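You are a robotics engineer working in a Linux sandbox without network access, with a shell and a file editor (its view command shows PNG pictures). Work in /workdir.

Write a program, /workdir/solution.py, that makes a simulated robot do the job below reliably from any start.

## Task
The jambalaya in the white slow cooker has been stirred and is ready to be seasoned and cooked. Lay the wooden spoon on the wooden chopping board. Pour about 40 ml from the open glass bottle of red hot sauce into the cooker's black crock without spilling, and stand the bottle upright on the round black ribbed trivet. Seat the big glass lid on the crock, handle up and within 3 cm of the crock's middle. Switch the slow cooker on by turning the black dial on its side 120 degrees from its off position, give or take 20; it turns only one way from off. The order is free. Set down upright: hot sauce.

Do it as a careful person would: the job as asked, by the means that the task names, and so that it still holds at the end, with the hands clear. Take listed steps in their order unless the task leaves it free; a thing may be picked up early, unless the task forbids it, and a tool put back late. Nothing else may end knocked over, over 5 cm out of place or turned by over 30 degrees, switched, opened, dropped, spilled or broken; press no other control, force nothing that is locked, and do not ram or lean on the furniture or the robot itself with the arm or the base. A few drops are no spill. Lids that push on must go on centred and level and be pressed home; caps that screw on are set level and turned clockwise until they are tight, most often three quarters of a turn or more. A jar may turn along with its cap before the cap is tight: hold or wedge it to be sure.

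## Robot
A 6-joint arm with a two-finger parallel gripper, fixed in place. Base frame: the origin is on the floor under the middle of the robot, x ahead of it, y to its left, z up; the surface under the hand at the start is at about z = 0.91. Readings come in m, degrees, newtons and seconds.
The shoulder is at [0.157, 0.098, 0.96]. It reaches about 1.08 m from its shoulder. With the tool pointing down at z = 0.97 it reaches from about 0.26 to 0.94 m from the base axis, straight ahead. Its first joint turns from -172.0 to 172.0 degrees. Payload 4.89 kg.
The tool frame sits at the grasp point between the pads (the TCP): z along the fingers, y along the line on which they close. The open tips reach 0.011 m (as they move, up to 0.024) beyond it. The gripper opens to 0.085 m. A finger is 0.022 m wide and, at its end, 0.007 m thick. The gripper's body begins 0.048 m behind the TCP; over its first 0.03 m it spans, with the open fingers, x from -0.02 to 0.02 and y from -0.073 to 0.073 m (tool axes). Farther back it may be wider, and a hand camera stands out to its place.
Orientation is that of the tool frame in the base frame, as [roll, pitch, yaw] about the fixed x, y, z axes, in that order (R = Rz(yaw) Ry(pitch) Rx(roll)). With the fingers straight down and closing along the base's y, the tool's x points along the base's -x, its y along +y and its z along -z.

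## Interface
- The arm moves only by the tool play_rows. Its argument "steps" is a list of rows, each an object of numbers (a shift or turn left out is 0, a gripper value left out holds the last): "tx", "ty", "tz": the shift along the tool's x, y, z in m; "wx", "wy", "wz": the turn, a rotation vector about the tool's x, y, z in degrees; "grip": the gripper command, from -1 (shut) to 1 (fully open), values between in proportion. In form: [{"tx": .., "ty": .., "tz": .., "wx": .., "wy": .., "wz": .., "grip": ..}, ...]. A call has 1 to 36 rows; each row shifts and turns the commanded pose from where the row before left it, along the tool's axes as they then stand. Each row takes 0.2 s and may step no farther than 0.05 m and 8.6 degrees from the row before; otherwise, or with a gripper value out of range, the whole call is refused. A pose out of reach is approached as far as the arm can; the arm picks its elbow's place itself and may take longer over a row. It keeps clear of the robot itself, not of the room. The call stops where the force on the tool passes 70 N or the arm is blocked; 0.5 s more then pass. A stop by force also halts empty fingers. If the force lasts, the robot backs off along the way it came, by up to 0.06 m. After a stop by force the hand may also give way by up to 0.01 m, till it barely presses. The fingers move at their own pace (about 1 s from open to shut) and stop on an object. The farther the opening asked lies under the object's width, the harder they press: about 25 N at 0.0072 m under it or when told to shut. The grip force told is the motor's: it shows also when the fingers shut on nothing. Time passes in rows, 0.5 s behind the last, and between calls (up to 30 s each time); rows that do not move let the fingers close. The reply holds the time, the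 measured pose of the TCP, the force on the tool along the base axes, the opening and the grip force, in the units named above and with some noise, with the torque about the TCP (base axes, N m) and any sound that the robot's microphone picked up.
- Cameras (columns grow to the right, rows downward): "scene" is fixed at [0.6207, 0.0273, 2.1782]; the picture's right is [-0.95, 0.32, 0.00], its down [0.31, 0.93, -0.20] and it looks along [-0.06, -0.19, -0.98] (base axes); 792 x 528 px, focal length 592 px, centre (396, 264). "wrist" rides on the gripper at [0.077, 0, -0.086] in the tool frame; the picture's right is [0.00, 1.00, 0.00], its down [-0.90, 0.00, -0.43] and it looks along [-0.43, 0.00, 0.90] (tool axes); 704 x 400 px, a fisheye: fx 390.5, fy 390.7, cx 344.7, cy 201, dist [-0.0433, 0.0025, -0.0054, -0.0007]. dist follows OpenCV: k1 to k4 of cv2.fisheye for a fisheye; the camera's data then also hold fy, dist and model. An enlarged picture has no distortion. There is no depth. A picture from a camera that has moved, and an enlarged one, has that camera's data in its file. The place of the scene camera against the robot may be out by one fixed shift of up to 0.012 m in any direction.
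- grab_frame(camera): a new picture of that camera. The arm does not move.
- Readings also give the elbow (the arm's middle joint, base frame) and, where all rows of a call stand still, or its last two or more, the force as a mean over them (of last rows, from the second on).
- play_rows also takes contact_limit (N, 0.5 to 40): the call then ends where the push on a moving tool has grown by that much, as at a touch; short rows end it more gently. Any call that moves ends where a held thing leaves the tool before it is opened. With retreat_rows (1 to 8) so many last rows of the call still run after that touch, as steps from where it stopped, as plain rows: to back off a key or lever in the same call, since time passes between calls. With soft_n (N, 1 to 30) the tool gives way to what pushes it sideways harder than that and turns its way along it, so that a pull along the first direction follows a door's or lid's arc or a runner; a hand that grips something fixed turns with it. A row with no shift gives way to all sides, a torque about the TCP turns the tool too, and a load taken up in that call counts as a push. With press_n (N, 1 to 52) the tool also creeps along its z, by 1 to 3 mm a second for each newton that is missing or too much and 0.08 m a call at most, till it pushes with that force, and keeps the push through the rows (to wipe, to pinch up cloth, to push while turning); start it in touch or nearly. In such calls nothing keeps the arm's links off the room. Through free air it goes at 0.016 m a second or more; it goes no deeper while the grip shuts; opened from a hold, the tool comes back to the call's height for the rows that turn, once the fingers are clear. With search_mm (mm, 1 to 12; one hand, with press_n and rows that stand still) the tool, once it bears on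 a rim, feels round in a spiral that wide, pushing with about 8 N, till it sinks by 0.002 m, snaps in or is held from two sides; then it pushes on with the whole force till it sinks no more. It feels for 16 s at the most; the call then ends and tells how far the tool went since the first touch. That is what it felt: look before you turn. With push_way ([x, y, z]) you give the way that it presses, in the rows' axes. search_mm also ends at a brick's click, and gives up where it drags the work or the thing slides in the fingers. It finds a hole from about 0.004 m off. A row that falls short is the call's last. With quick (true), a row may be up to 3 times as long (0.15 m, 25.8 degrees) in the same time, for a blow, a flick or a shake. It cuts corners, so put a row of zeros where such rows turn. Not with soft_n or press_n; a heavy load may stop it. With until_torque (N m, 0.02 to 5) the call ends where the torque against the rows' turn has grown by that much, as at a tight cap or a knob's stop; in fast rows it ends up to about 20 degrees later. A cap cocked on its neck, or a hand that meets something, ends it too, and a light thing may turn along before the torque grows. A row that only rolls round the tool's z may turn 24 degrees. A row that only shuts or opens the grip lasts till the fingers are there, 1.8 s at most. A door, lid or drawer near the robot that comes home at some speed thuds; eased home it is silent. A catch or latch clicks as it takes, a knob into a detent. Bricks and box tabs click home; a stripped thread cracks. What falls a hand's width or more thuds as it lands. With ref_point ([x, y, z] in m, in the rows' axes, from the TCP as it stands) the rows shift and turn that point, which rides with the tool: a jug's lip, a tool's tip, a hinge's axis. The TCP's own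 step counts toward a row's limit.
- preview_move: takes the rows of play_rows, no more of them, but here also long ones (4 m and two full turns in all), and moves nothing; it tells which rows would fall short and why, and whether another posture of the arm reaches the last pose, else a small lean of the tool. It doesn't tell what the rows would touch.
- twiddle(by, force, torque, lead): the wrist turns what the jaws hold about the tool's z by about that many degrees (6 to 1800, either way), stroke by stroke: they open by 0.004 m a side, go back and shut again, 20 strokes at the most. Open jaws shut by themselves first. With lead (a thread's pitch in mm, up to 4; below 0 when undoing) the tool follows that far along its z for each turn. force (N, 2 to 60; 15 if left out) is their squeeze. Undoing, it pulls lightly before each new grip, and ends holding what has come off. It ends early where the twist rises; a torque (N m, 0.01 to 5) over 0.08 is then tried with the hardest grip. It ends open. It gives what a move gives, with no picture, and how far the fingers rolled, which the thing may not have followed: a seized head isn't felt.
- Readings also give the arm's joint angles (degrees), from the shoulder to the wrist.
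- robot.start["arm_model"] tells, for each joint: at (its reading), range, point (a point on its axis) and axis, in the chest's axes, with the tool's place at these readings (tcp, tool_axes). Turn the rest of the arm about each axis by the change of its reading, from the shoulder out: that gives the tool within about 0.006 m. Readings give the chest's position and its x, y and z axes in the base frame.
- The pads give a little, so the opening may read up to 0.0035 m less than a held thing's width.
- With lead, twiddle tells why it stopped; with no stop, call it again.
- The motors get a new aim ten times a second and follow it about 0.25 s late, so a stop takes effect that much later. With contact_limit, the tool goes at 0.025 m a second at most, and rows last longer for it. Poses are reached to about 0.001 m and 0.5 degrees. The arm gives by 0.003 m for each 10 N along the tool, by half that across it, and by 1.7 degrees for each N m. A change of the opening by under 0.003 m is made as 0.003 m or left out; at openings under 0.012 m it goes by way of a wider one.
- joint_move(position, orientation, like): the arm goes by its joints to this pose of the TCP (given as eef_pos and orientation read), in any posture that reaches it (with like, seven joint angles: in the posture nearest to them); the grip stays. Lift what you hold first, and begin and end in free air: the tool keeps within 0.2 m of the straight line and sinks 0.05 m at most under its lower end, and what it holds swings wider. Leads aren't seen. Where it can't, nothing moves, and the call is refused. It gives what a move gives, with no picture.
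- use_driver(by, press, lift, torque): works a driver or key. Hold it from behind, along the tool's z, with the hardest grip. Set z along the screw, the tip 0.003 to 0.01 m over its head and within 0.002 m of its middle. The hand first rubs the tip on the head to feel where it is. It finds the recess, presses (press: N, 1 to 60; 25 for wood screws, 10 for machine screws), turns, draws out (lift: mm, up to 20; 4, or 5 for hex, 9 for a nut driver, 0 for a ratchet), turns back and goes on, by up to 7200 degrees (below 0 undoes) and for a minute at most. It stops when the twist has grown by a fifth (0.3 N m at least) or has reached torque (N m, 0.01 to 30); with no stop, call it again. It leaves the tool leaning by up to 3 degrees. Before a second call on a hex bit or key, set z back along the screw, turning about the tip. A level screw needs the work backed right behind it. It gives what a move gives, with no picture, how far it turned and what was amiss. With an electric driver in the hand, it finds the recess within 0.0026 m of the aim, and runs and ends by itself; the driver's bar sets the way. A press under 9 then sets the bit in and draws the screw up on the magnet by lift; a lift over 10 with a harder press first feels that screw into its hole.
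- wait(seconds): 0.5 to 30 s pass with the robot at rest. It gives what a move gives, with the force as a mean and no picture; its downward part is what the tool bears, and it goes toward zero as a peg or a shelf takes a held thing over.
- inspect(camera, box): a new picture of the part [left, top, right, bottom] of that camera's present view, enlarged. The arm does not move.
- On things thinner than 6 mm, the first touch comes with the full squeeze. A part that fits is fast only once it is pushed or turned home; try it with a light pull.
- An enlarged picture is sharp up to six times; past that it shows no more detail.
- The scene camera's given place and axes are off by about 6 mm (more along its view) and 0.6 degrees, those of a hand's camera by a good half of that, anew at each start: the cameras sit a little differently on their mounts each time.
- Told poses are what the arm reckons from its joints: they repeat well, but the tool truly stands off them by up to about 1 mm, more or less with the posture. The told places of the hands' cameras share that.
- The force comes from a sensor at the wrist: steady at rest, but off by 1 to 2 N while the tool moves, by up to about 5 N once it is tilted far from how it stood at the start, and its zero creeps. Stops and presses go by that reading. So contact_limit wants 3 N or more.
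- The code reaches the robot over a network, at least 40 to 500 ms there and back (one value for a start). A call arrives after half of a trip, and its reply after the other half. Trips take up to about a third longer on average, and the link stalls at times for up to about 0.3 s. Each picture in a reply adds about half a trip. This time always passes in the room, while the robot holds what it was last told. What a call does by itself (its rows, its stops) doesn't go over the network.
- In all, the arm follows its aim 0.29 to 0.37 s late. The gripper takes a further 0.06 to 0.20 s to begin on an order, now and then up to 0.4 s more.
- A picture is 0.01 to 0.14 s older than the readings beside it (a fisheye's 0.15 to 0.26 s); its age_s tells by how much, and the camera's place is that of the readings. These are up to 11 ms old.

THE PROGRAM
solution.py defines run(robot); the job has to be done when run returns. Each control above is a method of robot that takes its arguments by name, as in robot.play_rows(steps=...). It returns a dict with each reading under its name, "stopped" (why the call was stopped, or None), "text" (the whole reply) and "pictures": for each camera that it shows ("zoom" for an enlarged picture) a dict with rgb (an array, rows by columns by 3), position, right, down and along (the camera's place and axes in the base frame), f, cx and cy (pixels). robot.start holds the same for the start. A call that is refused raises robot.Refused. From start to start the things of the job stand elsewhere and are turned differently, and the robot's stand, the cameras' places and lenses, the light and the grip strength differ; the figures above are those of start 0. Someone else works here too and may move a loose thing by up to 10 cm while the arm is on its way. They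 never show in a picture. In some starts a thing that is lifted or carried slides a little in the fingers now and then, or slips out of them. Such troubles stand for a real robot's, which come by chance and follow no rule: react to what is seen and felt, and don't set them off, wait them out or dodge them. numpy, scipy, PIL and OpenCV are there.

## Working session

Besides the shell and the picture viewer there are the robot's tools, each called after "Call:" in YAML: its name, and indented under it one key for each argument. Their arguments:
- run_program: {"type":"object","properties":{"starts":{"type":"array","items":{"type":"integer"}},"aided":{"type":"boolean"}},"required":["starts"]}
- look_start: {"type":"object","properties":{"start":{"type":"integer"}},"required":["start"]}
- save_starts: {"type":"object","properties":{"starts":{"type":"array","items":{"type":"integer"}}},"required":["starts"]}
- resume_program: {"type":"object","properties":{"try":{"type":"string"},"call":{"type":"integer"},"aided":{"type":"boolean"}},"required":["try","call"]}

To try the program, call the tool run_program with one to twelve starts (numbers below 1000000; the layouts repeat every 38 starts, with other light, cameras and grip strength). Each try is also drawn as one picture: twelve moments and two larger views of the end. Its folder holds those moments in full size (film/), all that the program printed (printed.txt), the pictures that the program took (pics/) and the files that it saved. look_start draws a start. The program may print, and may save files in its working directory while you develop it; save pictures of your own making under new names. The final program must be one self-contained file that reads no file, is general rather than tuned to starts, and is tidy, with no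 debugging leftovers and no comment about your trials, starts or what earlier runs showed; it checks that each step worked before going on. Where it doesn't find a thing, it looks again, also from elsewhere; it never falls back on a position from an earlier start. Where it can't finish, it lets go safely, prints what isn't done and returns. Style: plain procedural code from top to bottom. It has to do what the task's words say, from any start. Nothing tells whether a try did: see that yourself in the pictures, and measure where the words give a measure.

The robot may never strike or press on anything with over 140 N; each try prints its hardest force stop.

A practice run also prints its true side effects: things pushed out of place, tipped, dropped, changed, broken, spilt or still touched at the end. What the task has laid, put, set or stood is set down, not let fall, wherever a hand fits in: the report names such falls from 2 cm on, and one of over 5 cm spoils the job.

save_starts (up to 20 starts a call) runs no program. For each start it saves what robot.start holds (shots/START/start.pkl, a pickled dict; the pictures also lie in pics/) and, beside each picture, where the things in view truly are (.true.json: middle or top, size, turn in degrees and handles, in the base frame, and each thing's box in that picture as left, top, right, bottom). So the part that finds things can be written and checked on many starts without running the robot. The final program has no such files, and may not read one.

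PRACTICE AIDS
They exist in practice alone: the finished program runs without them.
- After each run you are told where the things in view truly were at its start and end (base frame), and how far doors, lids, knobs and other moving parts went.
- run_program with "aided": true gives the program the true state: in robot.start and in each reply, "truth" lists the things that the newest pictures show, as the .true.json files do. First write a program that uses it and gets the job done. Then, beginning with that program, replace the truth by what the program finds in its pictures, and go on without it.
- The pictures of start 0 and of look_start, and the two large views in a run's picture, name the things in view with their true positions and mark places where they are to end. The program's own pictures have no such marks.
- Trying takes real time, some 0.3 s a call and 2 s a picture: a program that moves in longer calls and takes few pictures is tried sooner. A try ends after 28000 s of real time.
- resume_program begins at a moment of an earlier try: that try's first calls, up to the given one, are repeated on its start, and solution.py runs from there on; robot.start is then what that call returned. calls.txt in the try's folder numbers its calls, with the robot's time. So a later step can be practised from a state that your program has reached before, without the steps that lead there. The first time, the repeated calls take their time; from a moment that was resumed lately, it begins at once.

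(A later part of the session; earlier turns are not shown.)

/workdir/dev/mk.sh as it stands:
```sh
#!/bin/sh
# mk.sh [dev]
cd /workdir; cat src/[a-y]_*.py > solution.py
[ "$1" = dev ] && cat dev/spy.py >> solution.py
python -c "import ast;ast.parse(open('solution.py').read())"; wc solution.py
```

```bash
cd /workdir && cat src/g_dial.py src/h_steps.py; cat dev/spy.py; ls src dev runs
```

```text
# ---------------------------------------------------------------- the dial

def dial_at(job, angle):
    """The pose of a dial on the cooker's side at this compass angle: z points out and x up."""
    return job.things["crock"][0] + DIAL_HEIGHT * UP + COOKER_RADIUS * heading(angle), axes(heading(angle), UP)


def spot_dial(job, picture):
    """The dial's pose, if it shows on the side of the cooker that faces the camera."""
    middle = job.things["crock"][0]
    dials = [dial_at(job, angle_of(picture["position"] - middle) + angle) for angle in np.arange(-60, 60, 1.5)]
    scores = likeness(picture, dial_shape(), *map(np.array, zip(*dials)))[0]
    dial = dials[scores.argmax()]
    fit = refine(picture, dial_shape(), dial, 0.002 * dial[1].T[:2], spread=2)
    return (fit.place, axes((fit.place - middle) * [1, 1, 0], UP)) if fit.score > 0.55 else None


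def find_dial(job):
    """Look round the cooker till the dial shows."""
    find(job, "crock")
    middle = job.things["crock"][0]
    for side in (125, 180, 235, 105):
        target, options = dial_at(job, bearing(middle) + side)[0], []
        for distance, slope in ((0.3, 40), (0.27, 40), (0.3, 50), (0.25, 50)):
            for swing in (0, 15, -15, 30, -30):
                direction = bearing(middle) + side + 180 + swing
                rotation = pointing(direction, slope + CAMERA_PITCH)
                options.append([(target - distance * pointing(direction, slope)[:, 2] - rotation @ CAMERA_PLACE, rotation)])
        try:
            pose = roomiest(job, options)[0]
        except Failed:
            continue
        travel(job, pose)
        dial = spot_dial(job, masked(look(job), robot_balls(job)))
        if dial:
            return dial
    raise Failed("the dial was not found")


def pointer_angle(picture, dial):
    """Where the dial's white pointer stands, clockwise from straight up."""
    angles = np.arange(0, 360, 2)
    line = np.stack([arc(radius, 0.0185 - 0.2 * radius, len(angles), 179, 360) for radius in np.linspace(0.007, 0.018, 8)])
    shade = np.sort(sample(picture, "shade", dial[0] + line @ dial[1].T), axis=0)[3:].mean(axis=0)
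    shade = ndimage.gaussian_filter1d(shade, 2, mode="wrap")
    if not np.median(shade) - shade.min() > 1.5:
        raise Failed("the dial's pointer cannot be seen")
    return -angles[shade.argmin()]


def on_dial(dial, dip, angle):
    """The tool's pose with its pads on the dial's sides, coming from above by dip, and turned clockwise by angle."""
    out, t = dial[1][:, 2], np.radians(dip)
    rotation = turn(-out, angle) @ pointing(angle_of(-out), dip)
    slant = rotation[:, 2] - out * (rotation[:, 2] @ out)
    return dial[0] + out * (0.0205 * np.cos(t) + 0.011 * np.sin(t) + 0.002) - 0.014 * slant, rotation


def dial_reach(job, dial):
    """The dip and the first angle for strokes of 30 degrees that leave the arm the most room, and a pose to look from."""
    ways = [(dip, first) for dip in (25, 30) for first in (-10, -20, 0, 10, 20)]
    options = [[on_dial(dial, dip, first + angle) for angle in (0, 15, 30)] for dip, first in ways]
    options = [[shifted(poses[0], 0.02 * UP - 0.06 * poses[0][1][:, 2])] + poses for poses in options]
    chosen = roomiest(job, options, enough=0.02, tips=False)
    return *next(way for way, poses in zip(ways, options) if poses is chosen), chosen[0]


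def read_dial(job, dial):
    """Look at the dial from close by. Returns its pose and its pointer's angle."""
    travel(job, dial_reach(job, dial)[2])
    picture = look(job)
    dial = spot_dial(job, picture)
    if not dial:
        raise Failed("the dial does not show from close by")
    return (np.append(dial[0][:2], COUNTER + DIAL_HEIGHT), dial[1]), pointer_angle(picture, dial)


def turn_dial(job, dial, by):
    """Turn the dial clockwise in short strokes, since the counter leaves the hand little room to roll."""
    dip, first, _ = dial_reach(job, dial)
    strokes = int(np.ceil(abs(by) / 31))
    angles = first + 15 + np.linspace(-0.5, 0.5, 11) * by / strokes
    stroke = [on_dial(dial, dip, angle) for angle in angles]
    set_opening(job, 0.06)
    stop = move(job, shifted(stroke[0], 0.025 * dial[1][:, 2]), 0.01) or move(job, stroke[0], 0.005, contact_limit=8)
    for count in range(strokes):
        if stop:
            break
        set_opening(job, 0)
        stop = abs(job.now["opening"] - 2 * DIAL_RADIUS) > 0.005 or follow(job, stroke[1:])
        set_opening(job, 0.06)
        if not stop and count + 1 < strokes:
            stop = follow(job, stroke[-3::-2])
    move(job, shifted(tool_pose(job), 0.03 * dial[1][:, 2]), 0.01)
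    set_opening(job, FULL_OPENING)
    if stop:
        raise Failed("the fingers did not sit well on the dial")


# ---------------------------------------------------------------- the job

def lies_on(job, name, support, within):
    """Look whether a thing is within some distance of the middle of its support."""
    picture = find(job, support if name == "lid" else name)
    seen = spot(job, name if name == "lid" else support, picture) is not None
    return seen and apart(job.things[name][0], job.things[support][0]) < within


def lay_spoon(job):
    find(job, "crock")
    job.things.setdefault("spoon", shifted(job.things["crock"], CROCK_TOP * UP))
    if job.things["spoon"][0][2] > COUNTER + CROCK_TOP / 2 or not lies_on(job, "spoon", "board", 0.05):
        take(job, "spoon")
        find(job, "board")
        place, rotation = job.things["board"]
        direction = bearing(place) + wrap(angle_of(rotation[:, 0]) - bearing(place), 180)
        put(job, [facing(job, place + BOARD_TOP * UP, direction + flip) for flip in (0, 180)])
        if not lies_on(job, "spoon", "board", 0.05):
            raise Failed("the spoon is not well on the board")


def season(job):
    if job.poured < DOSE - 3 or not lies_on(job, "bottle", "trivet", 0.04):
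        take(job, "bottle")
        if job.poured < DOSE - 3:
            pour(job)
        find(job, "trivet")
        place = job.things["trivet"][0] + TRIVET_TOP * UP
        put(job, [facing(job, place, bearing(place) + swing) for swing in (60, 50, 70, 40, 80, 90, 100, 30, 110, 120)])
        if not lies_on(job, "bottle", "trivet", 0.04):
            raise Failed("the bottle does not stand well on the trivet")


def cover(job):
    if "lid" not in job.things or job.things["lid"][0][2] < COUNTER + CROCK_TOP / 2 or not lies_on(job, "lid", "crock", 0.012):
        take(job, "lid")
        find(job, "crock")
        place = job.things["crock"][0] + LID_SEAT * UP
        put(job, [facing(job, place, bearing(place) + swing) for swing in (0, 15, -15, 30)])
        if not lies_on(job, "lid", "crock", 0.012):
            raise Failed("the lid is not seated")


def switch_on(job):
    dial = find_dial(job)
    for _ in range(4):
        dial, angle = read_dial(job, dial)
        if job.dial_off is None:
            job.dial_off = angle
        missing = wrap(job.dial_off + DIAL_TURN - angle)
        if abs(missing) < 12:
            return travel(job, viewpoint(job, "crock", job.things["crock"][0]))
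        turn_dial(job, dial, missing)
    raise Failed("the dial does not follow")


def run(robot):
    job = SimpleNamespace(robot=robot, now=robot.start, things={}, side=0, mount=np.zeros(3), mount_score=0.5,
                          holding=None, grip=None, dip=0, load=np.zeros((0, 4)), sauce=None, poured=0.0, dial_off=None)
    scene = with_maps(robot.start["pictures"]["scene"])
    for name in ("crock", "board", "trivet", "bottle", "lid"):
        for pose in scene_guesses(job, name, scene)[:1]:
            job.things[name] = pose
    steps = [(lay_spoon, "spoon on the board"), (season, "sauce poured and bottle on the trivet"),
             (cover, "lid on the crock"), (switch_on, "cooker switched on")]
    for index, (step, _) in enumerate(steps):
        for job.side in (0, 0, 40, -40, 20, -20):
            try:
                step(job)
                break
            except (Failed, robot.Refused) as trouble:
                print(trouble)
                put_back(job)
        else:
            print(f"Not done: {'; '.join(aim for _, aim in steps[index:])} ({job.poured:.0f} ml poured).")
            return
    print(f"Done, with {job.poured:.0f} ml poured.")


# ---------------------------------------------------------------- development only: logging against the truth
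import pickle,sys,traceback
np.set_printoptions(suppress=True,linewidth=200,precision=3)
NAMES={'stoneware crock':'crock','bamboo spoon':'spoon','chopping board':'board','hot sauce bottle':'bottle','trivet':'trivet','glass lid':'lid','heat dial':'dial'}
def _stack():
    f=sys._getframe(); out=[]; job=None; name=''
    while f:
        if 'job' in f.f_locals and f.f_code.co_name not in('_stack','w','<genexpr>','<listcomp>'):
            job=f.f_locals['job']; out.append(f.f_code.co_name)
            if not name and f.f_code.co_name in('find','take'): name=f.f_locals['name']
        f=f.f_back
    return [o for o in out if o not in('look','pause','follow','move','run')],name,job
class Spy:
    def __init__(s,robot):
        s.robot=robot; s.Refused=robot.Refused; s.start=robot.start; s.T={}; s.calls=[]; s.pics=[]; s.n=0; s.last={}; s.now=robot.start
        s.take('start',robot.start)
    def take(s,name,r):
        for t in r.get('truth',[]) or []:
            if t['name'] in NAMES: s.T[NAMES[t['name']]]={**s.T.get(NAMES[t['name']],{}),**t}
        if 'eef_pos' in r: s.now=r
        stack,thing,job=_stack(); where='<'.join(stack)
        tag=(stack[0] if stack else 'start')+'_'+thing+('+'+job.holding if job and job.holding else '')
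        now={k:v for k,v in s.now.items() if k not in('pictures','truth','arm_model','text')}
        s.calls.append((s.n,name+' '+where,now,dict(s.T)))
        st=job and {k:pickle.loads(pickle.dumps(v)) for k,v in vars(job).items() if k not in('robot','now')}
        for cam,c in (r.get('pictures') or {}).items(): s.pics.append((tag+':'+cam,c,dict(s.T),now,s.n,st))
        tcp=np.array(now['eef_pos']); R=Rotation.from_euler('xyz',now['orientation'],degrees=True).as_matrix()
        for k,t in s.T.items():
            if k=='dial': continue
            p=np.array(t['top'] if k in('board','trivet') else t['centre']); rel=R.T@(p-tcp); held=bool(job and job.holding==k and now['gripper_force']>5)
            if k in s.last:
                p0,rel0,held0,t0,tcp0=s.last[k]
                if held and held0:
                    if np.linalg.norm(rel-rel0)>0.0035: print(f'   !! call {s.n} t={now["time_s"]} {where} {k} SLID in hand',(rel-rel0).round(4),'tilt',t.get('tilt'),'foot',t.get('foot_top_z'))
                elif np.linalg.norm(p-p0)>0.0035 and not (held and not held0) and not (held0 and np.linalg.norm(p-p0)<0.009): print(f'   !! call {s.n} t={now["time_s"]} {name} {where} {k} MOVED',p0,'->',p,'yaw',t0['yaw'],t['yaw'],'tilt',t.get('tilt'),'held',held0,held,'tcp',tcp0,tcp,'dist %.3f %.3f'%(np.linalg.norm(tcp0-p0),np.linalg.norm(tcp-p0)))
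            s.last[k]=(p,rel,held,t,tcp)
        if r.get('heard'): print(f'   .. call {s.n} heard',r['heard'])
        if r.get('stopped'): print(f'   .. call {s.n} {where} tcp',tcp,r['stopped'][:70],now['ft_force'],now['opening'])
        s.n+=1
    def __getattr__(s,name):
        f=getattr(s.robot,name)
        def g(**kw):
            r=f(**kw); s.take(name,r); return r
        return g
    def save(s):
        pickle.dump(s.pics,open('log.pkl','wb')); pickle.dump(s.calls,open('calls.pkl','wb'))
def _watch(fn,after):
    f=globals()[fn]
    def w(*a,**k):
        r=f(*a,**k); after(r,*a); return r
    globals()[fn]=w
_fits=[None]
_watch('search',lambda r,*a:_fits.__setitem__(0,r))
def _spot(r,job,name,picture,guess=None):
    t=job.robot.T.get(name); f=_fits[0]; s=f'{job.robot.n} spot {name} (hold {job.holding}) off {r if r is None else round(r,3)} '+(' '.join('%.2f'%x.score for x in f))+(' seen %.2f'%f[0].seen if f else '')
    if t and f:
        e=(f[0].place-np.array(t.get('centre',t.get('top'))))[:2]; d=unit((f[0].place-picture['position'])[:2])
        s+=' err along %.1f side %.1f'%(e@d*1e3,(d[0]*e[1]-d[1]*e[0])*1e3)+(' yaw %.1f'%wrap(angle_of(f[0].pose[1][:,0])-t['yaw'],360 if name=='spoon' else 180) if name in('spoon','board','crock') else '')
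    print(s)
_watch('spot',_spot)
_watch('handle_direction',lambda r,*a:print('   handle',r,'true',SPY.T.get('lid',{}).get('yaw',np.nan)%180))
_watch('sauce_left',lambda r,job:print(f'{job.robot.n} sauce',r and round(r,1),'tilt %.1f'%np.degrees(np.arccos(compose(tool_pose(job),job.grip)[1][2,2])),'true tilt',SPY.T.get('bottle',{}).get('tilt')))
_watch('tip',lambda r,job,d,t:print('      tip %.1f'%t))
_watch('pointer_angle',lambda r,*a:print('   pointer',wrap(r+90),'true',SPY.T.get('dial',{}).get('now')))
_watch('dial_reach',lambda r,job,d:print('      dial reach',r[:2]))
_watch('take',lambda r,job,n,*a:print(f'{job.robot.n} took {n} width',job.now['opening'],'force',job.now['gripper_force'],'mount',job.mount*1e3,'%.2f'%job.mount_score))
_watch('put',lambda r,job,p:print(f'{job.robot.n} put t=',job.now['time_s']))
_run=run
def run(robot):
    global SPY
    SPY=Spy(robot)
    try: _run(SPY)
    finally: SPY.save()
dev:
aided1.py
aided2.py
botsearch.py
data.py
dialsearch.py
e1.py
e2.py
e3.py
e4.py
exp1.py
exp_head.py
fake.py
kin.py
lib.py
mk.sh
mont.py
rect.py
sheet.py
sheet2.py
showlog.py
spy.py
t1.py
t_botopt.py
t_col.py
t_crop.py
t_dial.py
t_dialopt.py
t_fail.py
t_fing.py
t_force.py
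t_handle.py
t_held.py
t_level.py
t_maps.py
t_r2.py
t_rect.py
t_ref.py
t_route.py
t_scene.py
t_slide.py
t_vol.py
t_vol2.py
t_vol3.py
t_vol4.py
t_wrist.py
tab.py

runs:
003_start17
004_start17
005_start17
006_start17
007_start17
007_start3
008_start18
009_start0
010_start0
011_start0
012_start0
013_start0
014_start1
014_start2
014_start22
014_start5
015_start3
015_start4
016_start10
016_start4
016_start6
016_start7
016_start8
016_start9
017_start10
018_start10

src:
a_base.py
b_cam.py
c_shapes.py
d_look.py
e_hand.py
f_pour.py
g_dial.py
h_steps.py
```

```bash
cd /workdir && dev/mk.sh dev && cat dev/t_level.py && cat dev/showlog.py && cat dev/lib.py
```

```text
 1164  7069 56591 solution.py
from lib import *
ims=[]
hs=np.linspace(0.004,0.183,1800); cum=np.cumsum(np.pi*np.interp(hs,*BOTTLE_BORE.T)**2)*(hs[1]-hs[0])*1e6
for n,c,T,job,TT in logs(sys.argv[1],['find_bottle','take_bottle','approach','confirm']):
    if 'bottle' not in n: continue
    c={**c,"position":c["position"]+tool_pose(job)[1]@job.mount}; p=T['bottle'][0]
    f=search(prep(job,c),'bottle',p,0.03)[0]; p=f.place
    a=angle_of(c['position']-p); az=np.linspace(-80,80,200); vs=np.linspace(145,45,400); h=np.interp(vs,cum,hs)
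    pts=p+np.interp(h,*BOTTLE_BORE.T)[:,None,None]*heading(a+az)[None]+h[:,None,None]*UP
    uv=project(c,pts).astype(np.float32); im=cv2.remap(c['rgb'][...,::-1].copy(),uv[...,0],uv[...,1],cv2.INTER_CUBIC)
    im=np.clip(im*1.4,0,255).astype(np.uint8)
    for v in range(50,145,10): y=int((145-v)*4); cv2.line(im,(90,y),(110,y),(0,255,0)); cv2.putText(im,str(v),(112,y+4),0,0.4,(0,255,0))
    cv2.putText(im,n.split('start')[1][:12],(2,14),0,0.5,(0,255,255),1); ims.append(im)
sheet(ims,9)
import sys,pickle,cv2,numpy as np,glob
d=sorted(glob.glob(sys.argv[1]))[-1]; cols=int(sys.argv[2]); W=int(sys.argv[3]); sel=sys.argv[4:] 
log=pickle.load(open(d+'/log.pkl','rb')); ims=[]
for i,(tag,c,*_) in enumerate(log):
    if sel and not any(s==str(i) or (not s.isdigit() and tag.startswith(s)) for s in sel): continue
    im=c['rgb'][...,::-1].copy(); s=min(W/im.shape[1],W*0.8/im.shape[0]) ; im=cv2.resize(im,None,fx=s,fy=s,interpolation=cv2.INTER_AREA)
    cv2.putText(im,f'{i} {tag}',(4,16),0,0.5,(0,255,255),1); ims.append(im)
R=[]
for i in range(0,len(ims),cols):
    row=ims[i:i+cols]; H=max(x.shape[0] for x in row)
    row=np.hstack([cv2.copyMakeBorder(x,0,H-x.shape[0],0,2,0) for x in row]); R.append(row)
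Wm=max(r.shape[1] for r in R)
cv2.imwrite('view/a.png',np.vstack([cv2.copyMakeBorder(r,0,0,0,Wm-r.shape[1],0) for r in R]))
import sys,pickle,glob,os,time
sys.path.insert(0,'/workdir/dev')
import data
G={}
for f in sorted(glob.glob('/workdir/src/[a-y]_*.py')): exec(compile(open(f).read(),f,'exec'),globals())
def mkjob(now,st=None):
    j=SimpleNamespace(now=now,things={},holding=None,load=np.zeros((0,4)),covered=False)
    if st: vars(j).update(st)
    return j
def truth(T):
    out={}
    for k,t in T.items():
        if k=='dial': out[k]=(np.array(t['centre']),angle_of(-np.array(t['axis']))); continue
        p=np.array(t.get('centre',t.get('top')),float); p[2]=t['foot_top_z'][0] if k in('spoon','bottle','lid') else 0.91
        out[k]=(p,t['yaw'])
    return out
def starts(rng=range(40)):
    for s in rng:
        r,D=data.start(s)
        yield s,r,truth({k:D[n] for k,n in data.NAMES.items() if n in D})
def logs(pattern,tags):
    for d in sorted(sum([glob.glob('/workdir/'+g) for g in pattern.split(',')],[])):
        if not os.path.exists(d+'/log.pkl'): continue
        for i,(tag,c,T,now,n,st) in enumerate(pickle.load(open(d+'/log.pkl','rb'))):
            if any(tag.startswith(t) for t in tags): yield f'{d.split("/")[-1]}/{i}:{tag}',c,truth(T),mkjob(now,st),T
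def sheet(ims,cols,path='/workdir/view/a.png',W=None):
    if W: ims=[cv2.resize(i,(W,int(W*i.shape[0]/i.shape[1])),interpolation=cv2.INTER_AREA) for i in ims]
    H=max(i.shape[0] for i in ims);W=max(i.shape[1] for i in ims)
    ims=[cv2.copyMakeBorder(i,0,H-i.shape[0],0,W-i.shape[1],cv2.BORDER_CONSTANT) for i in ims]
    while len(ims)%cols: ims.append(ims[0]*0)
    cv2.imwrite(path,np.vstack([np.hstack(ims[i:i+cols]) for i in range(0,len(ims),cols)]))
def label(im,t):
    im=np.ascontiguousarray(im); cv2.putText(im,str(t),(4,22),0,0.7,(0,255,255),2); return im
def mapim(v):
    v=v['maps']
    im=np.dstack([(v['dark']+1)*100,(v['wood']+1)*127,(v['red']+1)*127]); im[np.isnan(im)]=90; return im.astype(np.uint8)

np.set_printoptions(suppress=True,linewidth=200,precision=3)
def prep(job,c,load=True): return masked(with_maps(c),robot_balls(job))
def crock_balls(p): return np.array([[*(p+UP*h),0.14] for h in (0.13,0.17)])

def calib(c,job):
    t=tool_pose(job); f=refine(with_maps(c),fingers_shape(),t,t[1].T*0.002,spread=5); return t[1].T@(t[0]-f.place),f.score
CAL={}
def calibrated(n,c,job):
    d=n.split('/')[0]
    if d not in CAL: CAL[d]=max([calib(cc,j) for _,cc,_,j,_ in logs('runs/'+d,['']) if cc.get('model')=='fisheye' and j.now['opening']>0.084][:6],key=lambda x:x[1])[0]
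    return {**c,'position':c['position']+tool_pose(job)[1]@CAL[d]} if np.linalg.norm(c['position']-tool_pose(job)[0])<0.2 else c
```

Call:
run_program:
  starts: [11,12,13,14,15,16]
  aided: true

```text
start 11: the program ran to its end; ended at 305 s after 164 calls; force stops 0; side effects: none; picture: runs/019_start11/film.png
truly, at the start (base frame, m): bamboo spoon middle [0.73, -0.25, 1.113], turned 165.0 degrees; chopping board top [0.45, -0.64, 0.92], turned -93.0 degrees; hot sauce bottle middle [0.456, -0.381, 1.001], turned -61.0 degrees; stoneware crock middle [0.75, -0.25, 1.043], turned 161.0 degrees; trivet top [0.408, -0.2, 0.928], turned 88.0 degrees; glass lid middle [0.409, 0.15, 0.949], turned -24.0 degrees; crock rim top [0.75, -0.25, 1.097], turned -90.0 degrees
truly, at the end (base frame, m): bamboo spoon middle [0.455, -0.639, 0.925], turned 90.0 degrees; chopping board top [0.45, -0.64, 0.92], turned -93.0 degrees; hot sauce bottle middle [0.409, -0.199, 1.019], turned -45.0 degrees; stoneware crock middle [0.75, -0.25, 1.043], turned 161.0 degrees; trivet top [0.408, -0.2, 0.928], turned 88.0 degrees; glass lid middle [0.754, -0.25, 1.136], turned -20.0 degrees; crock rim top [0.75, -0.25, 1.097], turned -90.0 degrees; slow cooker middle [0.75, -0.25, 0.998], turned 161.0 degrees
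truly, parts that move: top island drawer unit drawer slides from 0 (shut) to 475 (open) mm: 0 at the start, 0 to 0 on the way, 0 at the end; kitchen timer's dial turns from 0 (shut) to 355 (open) degrees: 0 at the start, 0 to 0 on the way, 0 at the end; second island drawer unit drawer slides from 0 (shut) to 475 (open) mm: 0 at the start, 0 to 0 on the way, 0 at the end; heat dial turns from 0 (shut) to 180 (open) degrees: 0 at the start, 0 to 121 on the way, 119.6 at the end
tilt 64
      tip 70.7
62 sauce 129.3 tilt 70.7 true tilt 71
      tip 60.4
66 sauce 128.4 tilt 60.6 true tilt 61
      tip 85.3
      tip 73.3
72 sauce 108.3 tilt 73.4 true tilt 73
      tip 86.9
      tip 76.9
78 sauce 92.6 tilt 77.1 true tilt 77
      tip 87.3
      tip 77.5
84 sauce 92.2 tilt 77.8 true tilt 78
      tip 75.4
88 sauce 89.7 tilt 75.2 true tilt 75
      tip 0.0
92 spot trivet (hold bottle) off 0.012 0.72 0.71 0.70 seen 1.00 err along -0.9 side -0.1
96 spot trivet (hold bottle) off 0.008 0.43 0.16 0.12 seen 0.29 err along 6.7 side 0.2
   .. call 96 lower<put<season tcp [ 0.403 -0.203  1.017] stopped in row 9: the force on the tool changed by as much as was aske [1.0, -1.2, -0.2] 0.0445
100 put t= 186.9
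103 spot bottle (hold None) off 0.003 0.86 0.03 -0.01 seen 1.00 err along -4.7 side -1.4
103 spot trivet (hold None) off 0.003 0.69 0.30 0.20 seen 1.00 err along -0.8 side -2.4
106 spot lid (hold None) off 0.011 0.66 0.34 0.17 seen 1.00 err along 0.8 side -0.1
   handle 170 true 156.0
109 spot lid (hold None) off 0.005 0.65 0.19 0.16 seen 0.91 err along -4.3 side 3.1
113 spot lid (hold None) off 0.001 0.60 0.20 0.19 seen 0.91 err along -5.3 side 2.0
116 spot lid (hold None) off 0.004 0.61 0.23 0.17 seen 0.91 err along -2.2 side 6.2
   !! call 118 t=214.4 play_rows set_opening<take<cover lid MOVED [0.409 0.15  0.949] -> [0.411 0.153 0.949] yaw -24.0 -11.0 tilt 0 held False False tcp [0.405 0.155 0.976] [0.405 0.154 0.977] dist 0.028 0.028
120 took lid width 0.0125 force 32.8 mount [-4.    -0.237 -2.97 ] 0.73
   !! call 120 t=225.9 travel<find<cover lid SLID in hand [0.002 0.    0.003] tilt 1 foot [1.204, 1.286]
124 spot crock (hold lid) off 0.007 0.53 0.53 0.47 seen 0.74 err along 7.5 side 5.5 yaw 8.4
   !! call 124 t=234.1 travel<put<cover lid SLID in hand [ 0.001 -0.     0.004] tilt 1 foot [1.146, 1.23]
   .. call 125 lower<put<cover tcp [ 0.749 -0.247  1.172] stopped in row 16: the force on the tool changed by as much as was ask [-1.0, 0.3, -2.7] 0.0125
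129 put t= 243.7
132 spot crock (hold None) off 0.002 0.65 0.65 0.27 seen 0.96 err along 1.4 side 2.3 yaw -2.1
132 spot lid (hold None) off 0.007 0.98 0.16 0.16 seen 1.00 err along 2.3 side 2.0
135 spot crock (hold None) off 0.0 0.67 0.67 0.28 seen 0.98 err along 0.9 side 2.2 yaw -3.0
      dial reach (30, -10)
   pointer -4.0 true 0.0
      dial reach (30, 0)
   .. call 149 heard click
   .. call 157 heard click
      dial reach (30, 0)
   pointer 120.0 true 119.6
Done, with 39 ml poured.

start 12: the program ran to its end; ended at 281 s after 150 calls; force stops 0; side effects: none; picture: runs/019_start12/film.png
truly, at the start (base frame, m): bamboo spoon middle [0.73, -0.25, 1.113], turned 165.0 degrees; chopping board top [0.45, -0.64, 0.92], turned -93.0 degrees; hot sauce bottle middle [0.408, -0.412, 1.001], turned 96.0 degrees; stoneware crock middle [0.75, -0.25, 1.043], turned 161.0 degrees; trivet top [0.423, -0.209, 0.928], turned 170.0 degrees; glass lid middle [0.431, 0.128, 0.949], turned 15.0 degrees; crock rim top [0.75, -0.25, 1.097], turned -90.0 degrees; heat dial middle [0.794, -0.124, 0.978], turned to 0.0 degrees (shut 0.0, open 180.0)
truly, at the end (base frame, m): bamboo spoon middle [0.461, -0.644, 0.925], turned 90.0 degrees; chopping board top [0.45, -0.64, 0.92], turned -93.0 degrees; hot sauce bottle middle [0.429, -0.205, 1.019], turned 107.0 degrees; stoneware crock middle [0.75, -0.25, 1.043], turned 161.0 degrees; glass lid middle [0.753, -0.25, 1.136], turned -20.0 degrees; heat dial middle [0.793, -0.124, 0.978], turned to 120.6 degrees (shut 0.0, open 180.0); slow cooker middle [0.75, -0.25, 0.998], turned 161.0 degrees
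truly, parts that move: heat dial turns from 0 (shut) to 180 (open) degrees: 0 at the start, 0 to 120.6 on the way, 120.6 at the end; top island drawer unit drawer slides from 0 (shut) to 475 (open) mm: 0 at the start, 0 to 0 on the way, 0 at the end; kitchen timer's dial turns from 0 (shut) to 355 (open) degrees: 0 at the start, 0 to 0 on the way, 0 at the end; second island drawer unit drawer slides from 0 (shut) to 475 (open) mm: 0 at the start, 0 to 0 on the way, 0 at the end
  0.001] tilt 28 foot [1.23, 1.418]
53 spot crock (hold bottle) off 0.015 0.57 0.57 0.55 seen 0.94 err along -2.2 side 12.0 yaw 29.3
   !! call 53 t=96.7 travel<pour<season bottle SLID in hand [-0.     0.001  0.004] tilt 2 foot [1.209, 1.394]
      tip 63.5
58 sauce 103.3 tilt 63.4 true tilt 63
      tip 72.8
62 sauce 104.4 tilt 72.9 true tilt 73
   !! call 62 t=111.6 tip<pour<season bottle SLID in hand [-0.    -0.    -0.004] tilt 88 foot [1.166, 1.227]
      tip 87.6
      tip 78.2
68 sauce 83.9 tilt 78.1 true tilt 78
      tip 89.3
      tip 81.0
74 sauce 65.3 tilt 81.0 true tilt 81
      tip 0.0
78 spot trivet (hold bottle) off 0.004 0.68 0.67 0.67 seen 1.00 err along 11.6 side 0.2
82 spot trivet (hold bottle) off 0.003 0.51 0.50 0.13 seen 0.37 err along 14.8 side 2.6
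   .. call 82 lower<put<season tcp [ 0.428 -0.204  1.017] stopped in row 8: the force on the tool changed by as much as was aske [3.3, -1.6, 0.7] 0.044
86 put t= 164.9
89 spot bottle (hold None) off 0.006 0.71 0.11 -0.04 seen 1.00 err along -0.9 side 1.0
89 spot trivet (hold None) off 0.008 0.70 0.68 0.68 seen 1.00 err along 3.4 side 0.5
92 spot lid (hold None) off 0.005 0.56 0.17 0.16 seen 1.00 err along 7.9 side -1.5
   handle 10 true 15.0
95 spot lid (hold None) off 0.004 0.64 0.21 0.19 seen 0.92 err along -0.2 side 4.2
99 spot lid (hold None) off 0.002 0.63 0.25 0.18 seen 0.92 err along 1.3 side 3.3
102 spot lid (hold None) off 0.003 0.62 0.24 0.18 seen 0.92 err along 2.5 side 4.0
   !! call 104 t=191.3 play_rows set_opening<take<cover lid MOVED [0.431 0.128 0.949] -> [0.43  0.132 0.949] yaw 15.0 10.0 tilt 0 held False False tcp [0.431 0.133 0.975] [0.431 0.132 0.976] dist 0.027 0.027
106 took lid width 0.0124 force 42.6 mount [  7.395  -4.353 -12.06 ] 0.70
110 spot crock (hold lid) off 0.007 0.52 0.51 0.49 seen 0.73 err along 5.7 side 5.1 yaw 1.8
   .. call 111 lower<put<cover tcp [ 0.754 -0.249  1.167] stopped in row 18: the force on the tool changed by as much as was ask [0.0, -0.5, -2.0] 0.0124
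115 put t= 220.1
118 spot crock (hold None) off 0.001 0.67 0.66 0.66 seen 0.98 err along 1.1 side 1.0 yaw 6.4
118 spot lid (hold None) off 0.002 0.99 0.18 0.17 seen 1.00 err along 2.0 side 1.0
121 spot crock (hold None) off 0.001 0.67 0.67 0.66 seen 0.99 err along 0.1 side 1.7 yaw -2.1
      dial reach (30, -10)
   pointer -6.0 true 0.0
      dial reach (30, 0)
   .. call 135 heard click
   .. call 143 heard click
      dial reach (30, 0)
   pointer 122.0 true 120.6
Done, with 39 ml poured.

start 13: the program ran to its end; ended at 341 s after 160 calls; force stops 0; side effects: none; picture: runs/019_start13/film.png
truly, at the start (base frame, m): bamboo spoon middle [0.73, -0.25, 1.113], turned 165.0 degrees; chopping board top [0.45, -0.64, 0.92], turned -93.0 degrees; hot sauce bottle middle [0.384, -0.4, 1.001], turned 42.0 degrees; stoneware crock middle [0.75, -0.25, 1.043], turned 161.0 degrees; trivet top [0.377, -0.187, 0.928], turned 99.0 degrees; glass lid middle [0.425, 0.129, 0.949], turned 153.0 degrees; crock rim top [0.75, -0.25, 1.097], turned -90.0 degrees; heat dial middle [0.793, -0.124, 0.978], turned to 0.0 degrees (shut 0.0, open 180.0); trivet middle [0.377, -0.187, 0.919], turned 99.0 degrees
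truly, at the end (base frame, m): bamboo spoon middle [0.446, -0.654, 0.925], turned 87.0 degrees; chopping board top [0.45, -0.64, 0.92], turned -93.0 degrees; hot sauce bottle middle [0.378, -0.189, 1.019], turned 43.0 degrees; stoneware crock middle [0.75, -0.25, 1.043], turned 161.0 degrees; trivet top [0.377, -0.187, 0.928], turned 99.0 degrees; glass lid middle [0.752, -0.252, 1.136], turned 160.0 degrees; crock rim top [0.75, -0.25, 1.097], turned -90.0 degrees; heat dial middle [0.793, -0.124, 0.978], turned to 120.0 degrees (shut 0.0, open 180.0); slow cooker middle [0.75, -0.25, 0.998], turned 161.0 degrees
truly, parts that move: heat dial turns from 0 (shut) to 180 (open) degrees: 0 at the start, 0 to 123.2 on the way, 120 at the end; kitchen timer's dial turns from 0 (shut) to 355 (open) degrees: 0 at the start, 0 to 0 on the way, 0 at the end; top island drawer unit drawer slides from 0 (shut) to 475 (open) mm: 0 at the start, 0 to 0 on the way, 0 at the end; second island drawer unit drawer slides from 0 (shut) to 475 (open) mm: 0 at the start, 0 to 0 on the way, 0 at the end
e -1.0
39 spot bottle (hold None) off 0.001 0.93 0.25 0.23 seen 1.00 err along -1.7 side 0.2
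43 spot bottle (hold None) off 0.001 0.95 0.24 0.24 seen 1.00 err along -2.3 side 0.3
46 spot bottle (hold None) off 0.001 0.87 0.25 0.25 seen 0.85 err along -2.3 side -0.1
50 took bottle width 0.0444 force 28.7 mount [ 1.612 -2.9   -0.79 ] 0.63
53 spot crock (hold bottle) off 0.004 0.66 0.66 0.57 seen 0.94 err along 3.1 side 0.4 yaw 1.2
      tip 63.5
58 sauce 111.1 tilt 63.6 true tilt 64
      tip 70.3
62 sauce 112.0 tilt 70.1 true tilt 70
      tip 86.9
      tip 76.8
68 sauce 88.4 tilt 76.9 true tilt 77
      tip 88.2
      tip 79.2
74 sauce 79.4 tilt 79.0 true tilt 79
      tip 77.8
78 sauce 77.3 tilt 78.0 true tilt 78
      tip 88.7
      tip 80.0
84 sauce 69.7 tilt 80.1 true tilt 80
      tip 0.0
88 spot trivet (hold bottle) off 0.019 0.76 0.75 0.22 seen 1.00 err along -1.8 side -1.2
92 spot trivet (hold bottle) off 0.012 0.42 0.14 0.11 seen 0.36 err along 10.8 side 0.1
   .. call 92 lower<put<season tcp [ 0.372 -0.192  1.011] stopped in row 10: the force on the tool changed by as much as was ask [3.6, -1.0, 1.3] 0.0444
96 put t= 205.4
99 spot bottle (hold None) off 0.003 0.78 0.00 0.00 seen 1.00 err along -2.5 side -0.8
99 spot trivet (hold None) off 0.002 0.66 0.65 0.16 seen 1.00 err along 0.1 side -0.1
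102 spot lid (hold None) off 0.018 0.58 0.34 0.15 seen 1.00 err along -2.4 side -0.9
   handle 166 true 153.0
105 spot lid (hold None) off 0.007 0.63 0.22 0.15 seen 0.91 err along -4.0 side 1.4
109 spot lid (hold None) off 0.002 0.58 0.21 0.17 seen 0.92 err along -3.0 side 3.4
112 spot lid (hold None) off 0.002 0.56 0.21 0.18 seen 0.91 err along -3.4 side 3.8
116 took lid width 0.0124 force 29.1 mount [ 1.899 -2.45  -1.651] 0.68
120 spot crock (hold lid) off 0.005 0.48 0.48 0.45 seen 0.71 err along -0.3 side 4.3 yaw 15.5
   .. call 121 lower<put<cover tcp [ 0.747 -0.251  1.166] stopped in row 17: the force on the tool changed by as much as was ask [-1.9, 1.9, -3.1] 0.012
125 put t= 269.3
128 spot crock (hold None) off 0.001 0.62 0.62 0.25 seen 0.99 err along 0.1 side -0.3 yaw 2.7
128 spot lid (hold None) off 0.003 0.94 0.16 0.16 seen 1.00 err along 1.3 side 0.3
131 spot crock (hold None) off 0.0 0.62 0.62 0.62 seen 0.99 err along -0.2 side 0.1 yaw 5.4
      dial reach (30, -10)
   pointer -6.0 true 0.0
      dial reach (30, 0)
   .. call 145 heard click
   .. call 153 heard click
      dial reach (30, 0)
   pointer 122.0 true 120.0
Done, with 42 ml poured.

start 14: the program ran to its end; ended at 426 s after 205 calls; force stops 0; side effects: none; picture: runs/019_start14/film.png
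truly, at the start (base frame, m): bamboo spoon middle [0.78, -0.25, 1.113], turned 165.0 degrees; chopping board top [0.5, -0.64, 0.92], turned -93.0 degrees; hot sauce bottle middle [0.393, -0.387, 1.001], turned 59.0 degrees; stoneware crock middle [0.8, -0.25, 1.043], turned 161.0 degrees; trivet top [0.5, -0.21, 0.928], turned -90.0 degrees; glass lid middle [0.466, 0.109, 0.949], turned 91.0 degrees; crock rim top [0.8, -0.25, 1.097], turned -90.0 degrees; heat dial middle [0.843, -0.124, 0.978], turned to 0.0 degrees (shut 0.0, open 180.0)
truly, at the end (base frame, m): bamboo spoon middle [0.507, -0.647, 0.925], turned 90.0 degrees; chopping board top [0.5, -0.64, 0.92], turned -93.0 degrees; hot sauce bottle middle [0.503, -0.208, 1.019], turned 79.0 degrees; stoneware crock middle [0.8, -0.25, 1.043], turned 161.0 degrees; glass lid middle [0.799, -0.251, 1.136], turned -19.0 degrees; crock rim top [0.8, -0.25, 1.097], turned -90.0 degrees; slow cooker middle [0.8, -0.25, 0.998], turned 161.0 degrees; trivet middle [0.5, -0.21, 0.919], turned -90.0 degrees
truly, parts that move: heat dial turns from 0 (shut) to 180 (open) degrees: 0 at the start, 0 to 125.8 on the way, 119.8 at the end; kitchen timer's dial turns from 0 (shut) to 355 (open) degrees: 0 at the start, 0 to 0 on the way, 0 at the end; top island drawer unit drawer slides from 0 (shut) to 475 (open) mm: 0 at the start, 0 to 0 on the way, 0 at the end; second island drawer unit drawer slides from 0 (shut) to 475 (open) mm: 0 at the start, 0 to 0 on the way, 0 at the end
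.001  0.001] tilt 7 foot [0.968, 1.158]
117 spot trivet (hold bottle) off 0.006 0.49 0.23 0.17 seen 0.32 err along 5.5 side 2.0
   .. call 117 lower<put<season tcp [ 0.494 -0.212  1.028] stopped in row 6: the force on the tool changed by as much as was aske [-0.3, 2.3, 2.3] 0.0439
   !! call 118 t=250.3 play_rows set_opening<let_go<put<season bottle MOVED [ 0.494 -0.214  1.021] -> [ 0.503 -0.208  1.019] yaw 80.0 79.0 tilt 0 held True False tcp [ 0.494 -0.212  1.028] [ 0.494 -0.212  1.028] dist 0.007 0.007
121 put t= 254.3
124 spot bottle (hold None) off 0.002 0.63 0.06 0.00 seen 1.00 err along -3.1 side 0.5
124 spot trivet (hold None) off 0.001 0.71 0.70 0.70 seen 1.00 err along -1.3 side 1.2
127 spot lid (hold None) off 0.011 0.66 0.17 0.16 seen 1.00 err along -2.4 side 0.1
   handle 88 true 91.0
130 spot lid (hold None) off 0.005 0.68 0.17 0.14 seen 0.92 err along 0.7 side 3.8
134 spot lid (hold None) off 0.002 0.70 0.19 0.16 seen 0.92 err along 1.8 side 2.3
137 spot lid (hold None) off 0.002 0.71 0.22 0.20 seen 0.91 err along 1.2 side 2.3
   .. call 140 take<cover tcp [0.463 0.11  1.033] stopped in row 10: the held thing left the tool; the commanded pose is [-0.7, 0.8, 0.0] 0.0
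the lid slipped
147 spot lid (hold None) off 0.001 0.66 0.18 0.15 seen 1.00 err along -3.7 side 0.2
   handle 88 true 88.0
150 spot lid (hold None) off 0.004 0.67 0.17 0.15 seen 0.92 err along 0.1 side 1.4
154 spot lid (hold None) off 0.001 0.68 0.18 0.17 seen 0.92 err along 0.8 side 1.8
157 spot lid (hold None) off 0.001 0.72 0.22 0.20 seen 0.91 err along 0.8 side 2.3
161 took lid width 0.0123 force 37.3 mount [-0.9   -1.282 -3.528] 0.73
   !! call 161 t=329.4 travel<find<cover lid SLID in hand [0.001 0.001 0.004] tilt 0 foot [1.216, 1.296]
165 spot crock (hold lid) off 0.002 0.53 0.53 0.47 seen 0.72 err along -1.8 side 1.6 yaw 14.1
   .. call 166 lower<put<cover tcp [ 0.8   -0.251  1.167] stopped in row 18: the force on the tool changed by as much as was ask [-0.4, 0.4, -1.6] 0.0123
170 put t= 349.7
173 spot crock (hold None) off 0.001 0.68 0.68 0.67 seen 0.99 err along -2.8 side -1.1 yaw -3.2
173 spot lid (hold None) off 0.001 0.94 0.16 0.15 seen 1.00 err along -0.8 side -0.7
176 spot crock (hold None) off 0.001 0.68 0.68 0.68 seen 0.98 err along -2.0 side -1.5 yaw -2.8
      dial reach (30, 10)
   pointer -8.0 true 0.0
      dial reach (30, 10)
   .. call 190 heard click
   .. call 198 heard click
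      dial reach (30, 10)
   pointer 122.0 true 119.8
Done, with 39 ml poured.

start 15: the program ran to its end; ended at 546 s after 289 calls; force stops 0; side effects: none; picture: runs/019_start15/film.png
truly, at the start (base frame, m): bamboo spoon middle [0.78, -0.2, 1.113], turned 165.0 degrees; chopping board top [0.5, -0.59, 0.92], turned -93.0 degrees; hot sauce bottle middle [0.485, -0.354, 1.001], turned -106.0 degrees; stoneware crock middle [0.8, -0.2, 1.043], turned 161.0 degrees; trivet top [0.479, -0.121, 0.928], turned -92.0 degrees; glass lid middle [0.455, 0.218, 0.949], turned -9.0 degrees; crock rim top [0.8, -0.2, 1.097], turned -90.0 degrees; heat dial middle [0.843, -0.074, 0.978], turned to 0.0 degrees (shut 0.0, open 180.0)
truly, at the end (base frame, m): bamboo spoon middle [0.516, -0.592, 0.925], turned 90.0 degrees; chopping board top [0.5, -0.59, 0.92], turned -93.0 degrees; hot sauce bottle middle [0.485, -0.11, 1.019], turned -80.0 degrees; stoneware crock middle [0.801, -0.2, 1.043], turned 160.0 degrees; trivet top [0.479, -0.121, 0.928], turned -92.0 degrees; glass lid middle [0.814, -0.187, 1.144], turned -14.0 degrees; crock rim top [0.801, -0.2, 1.097], turned -91.0 degrees; heat dial middle [0.846, -0.074, 0.978], turned to 119.8 degrees (shut 0.0, open 180.0); slow cooker middle [0.801, -0.2, 0.998], turned 160.0 degrees
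truly, parts that move: heat dial turns from 0 (shut) to 180 (open) degrees: 0 at the start, 0 to 125.6 on the way, 119.8 at the end; top island drawer unit drawer slides from 0 (shut) to 475 (open) mm: 0 at the start, 0 to 0 on the way, 0 at the end; kitchen timer's dial turns from 0 (shut) to 355 (open) degrees: 0 at the start, 0 to 0 on the way, 0 at the end; second island drawer unit drawer slides from 0 (shut) to 475 (open) mm: 0 at the start, 0 to 0 on the way, 0 at the end
 0.27 seen 0.95 err along 36.9 side 108.9
171 spot lid (hold None) off None 0.33 0.30 0.25 seen 1.00 err along 17.4 side 109.8
174 spot lid (hold None) off None 0.25 0.22 0.19 seen 1.00 err along -24.9 side -0.1
177 spot lid (hold None) off None 0.33 0.29 0.27 seen 1.00 err along -3.4 side -325.4
180 spot lid (hold None) off None 0.27 0.26 0.24 seen 0.99 err along -126.6 side -80.6
183 spot lid (hold None) off None 0.24 0.20 0.18 seen 1.00 err along 263.0 side -291.5
186 spot lid (hold None) off None 0.15 0.14 0.14 seen 1.00 err along 305.9 side -461.6
189 spot lid (hold None) off None 0.39 0.21 0.19 seen 0.90 err along 99.1 side 760.1
192 spot lid (hold None) off None 0.22 0.18 0.16 seen 1.00 err along 239.5 side 1012.1
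195 spot lid (hold None) off None 0.25 0.24 0.24 seen 1.00 err along -233.2 side -174.8
198 spot lid (hold None) off None 0.26 0.19 0.15 seen 1.00 err along -136.0 side -261.9
201 spot lid (hold None) off None 0.14 0.13 0.12 seen 0.93 err along 257.2 side -443.1
205 spot lid (hold None) off None 0.12 0.12 0.12 seen 1.00 err along 500.1 side 299.0
the arm did not get through (out of reach)
210 spot crock (hold None) off 0.005 0.66 0.66 0.65 seen 0.98 err along -1.1 side 3.3 yaw 1.6
210 spot lid (hold None) off 0.006 0.52 0.15 0.13 seen 1.00 err along 4.5 side 3.6
213 spot lid (hold None) off 0.002 0.50 0.16 0.15 seen 1.00 err along 6.0 side 4.2
216 spot lid (hold None) off None 0.31 0.30 0.16 seen 0.84 err along 25.2 side 14.7
the lid is no longer where it was
219 spot crock (hold None) off 0.001 0.64 0.64 0.51 seen 0.99 err along -2.5 side 1.2 yaw -1.6
219 spot lid (hold None) off 0.024 0.43 0.23 0.16 seen 1.00 err along -8.1 side -15.2
222 spot crock (hold None) off 0.002 0.62 0.62 0.62 seen 0.99 err along 0.4 side 2.8 yaw -6.6
      dial reach (30, 10)
   pointer -6.0 true 0.0
the arm has no room there
234 spot crock (hold None) off 0.004 0.61 0.61 0.61 seen 0.99 err along -3.6 side 2.3 yaw 0.9
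      dial reach (30, 10)
   pointer -6.0 true 0.0
the arm has no room there
246 spot crock (hold None) off 0.001 0.62 0.62 0.44 seen 0.99 err along -1.3 side 3.4 yaw -2.0
      dial reach (30, 10)
   pointer -6.0 true 0.0
the arm has no room there
260 spot crock (hold None) off 0.011 0.63 0.63 0.62 seen 0.99 err along 1.5 side 3.8 yaw -7.6
      dial reach (30, 10)
   pointer -6.0 true 0.0
      dial reach (30, 10)
   .. call 274 heard click
   .. call 282 heard click
      dial reach (30, 10)
   pointer 122.0 true 119.8
Done, with 37 ml poured.

start 16: the program ran to its end; ended at 415 s after 178 calls; force stops 0; side effects: none; picture: runs/019_start16/film.png
truly, at the start (base frame, m): bamboo spoon middle [0.73, -0.15, 1.113], turned 165.0 degrees; chopping board top [0.45, -0.54, 0.92], turned -93.0 degrees; hot sauce bottle middle [0.428, -0.242, 1.001], turned 66.0 degrees; stoneware crock middle [0.75, -0.15, 1.043], turned 161.0 degrees; trivet top [0.377, -0.068, 0.928], turned 4.0 degrees; glass lid middle [0.45, 0.19, 0.949], turned 8.0 degrees; crock rim top [0.75, -0.15, 1.097], turned -90.0 degrees; heat dial middle [0.794, -0.024, 0.978], turned to 0.0 degrees (shut 0.0, open 180.0)
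truly, at the end (base frame, m): bamboo spoon middle [0.457, -0.533, 0.925], turned 90.0 degrees; chopping board top [0.45, -0.54, 0.92], turned -93.0 degrees; hot sauce bottle middle [0.387, -0.054, 1.019], turned 94.0 degrees; stoneware crock middle [0.749, -0.15, 1.043], turned 162.0 degrees; trivet top [0.377, -0.068, 0.928], turned 4.0 degrees; glass lid middle [0.75, -0.15, 1.136], turned -11.0 degrees; crock rim top [0.749, -0.15, 1.097], turned -89.0 degrees; heat dial middle [0.79, -0.023, 0.978], turned to 119.9 degrees (shut 0.0, open 180.0); slow cooker middle [0.749, -0.15, 0.998], turned 162.0 degrees
truly, parts that move: heat dial turns from 0 (shut) to 180 (open) degrees: 0 at the start, 0 to 123.6 on the way, 119.9 at the end; kitchen timer's dial turns from 0 (shut) to 355 (open) degrees: 0 at the start, 0 to 0 on the way, 0 at the end; top island drawer unit drawer slides from 0 (shut) to 475 (open) mm: 0 at the start, 0 to 0 on the way, 0 at the end; second island drawer unit drawer slides from 0 (shut) to 475 (open) mm: 0 at the start, 0 to 0 on the way, 0 at the end
[ 0.387 -0.054  1.019] yaw 94.0 94.0 tilt 0 held True False tcp [ 0.379 -0.064  1.024] [ 0.379 -0.064  1.024] dist 0.004 0.004
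91 put t= 212.9
94 spot bottle (hold None) off 0.009 0.80 0.80 0.05 seen 1.00 err along -0.1 side -1.7
94 spot trivet (hold None) off 0.006 0.71 0.70 0.25 seen 1.00 err along 2.7 side -0.9
97 spot lid (hold None) off 0.022 0.60 0.45 0.18 seen 1.00 err along 6.5 side 0.1
   handle 2 true 8.0
100 spot lid (hold None) off 0.006 0.64 0.20 0.17 seen 0.91 err along -1.7 side 0.3
104 spot lid (hold None) off 0.004 0.64 0.21 0.18 seen 0.92 err along 0.4 side 3.3
107 spot lid (hold None) off 0.004 0.62 0.22 0.19 seen 0.91 err along 0.0 side 4.3
111 took lid width 0.0124 force 28.4 mount [-2.718  0.223  2.718] 0.75
   !! call 111 t=255.8 travel<find<cover lid SLID in hand [0.093 0.029 0.22 ] tilt 0 foot [0.91, 0.988]
   .. call 111 heard thud
   .. call 111 travel<find<cover tcp [0.529 0.072 1.214] stopped in row 17: the held thing left the tool; the commanded pose is [0.0, -1.0, -1.3] 0.0
the lid slipped
118 spot lid (hold None) off 0.107 0.64 0.18 0.17 seen 0.93 err along 5.2 side 2.5
121 spot lid (hold None) off 0.006 0.46 0.31 0.22 seen 1.00 err along -1.4 side -1.4
   handle 12 true 179.0
124 spot lid (hold None) off 0.002 0.63 0.20 0.15 seen 0.92 err along 0.0 side 1.5
128 spot lid (hold None) off 0.002 0.58 0.20 0.17 seen 0.91 err along -0.5 side 3.8
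131 spot lid (hold None) off 0.003 0.56 0.23 0.20 seen 0.91 err along -0.2 side 4.7
135 took lid width 0.0124 force 28.4 mount [-2.45  -0.247  2.247] 0.76
   !! call 135 t=314.6 travel<find<cover lid SLID in hand [0.003 0.    0.009] tilt 2 foot [1.222, 1.31]
138 spot crock (hold lid) off 0.008 0.52 0.50 0.31 seen 0.67 err along 8.2 side 2.5 yaw 4.0
   !! call 139 t=325.7 lower<put<cover lid SLID in hand [0.002 0.    0.003] tilt 0 foot [1.097, 1.176]
   .. call 139 lower<put<cover tcp [ 0.751 -0.151  1.175] stopped in row 15: the force on the tool changed by as much as was ask [0.6, -1.2, -3.1] 0.0124
143 put t= 332.5
146 spot crock (hold None) off 0.004 0.74 0.74 0.74 seen 0.98 err along 4.0 side -1.1 yaw 5.7
146 spot lid (hold None) off 0.004 0.98 0.20 0.18 seen 1.00 err along 3.0 side -0.3
149 spot crock (hold None) off 0.001 0.75 0.75 0.75 seen 0.98 err along 3.1 side -0.4 yaw -2.7
      dial reach (30, 0)
   pointer -6.0 true 0.0
      dial reach (30, 0)
   .. call 163 heard click
   .. call 171 heard click
      dial reach (30, 0)
   pointer 120.0 true 119.9
Done, with 42 ml poured.
```

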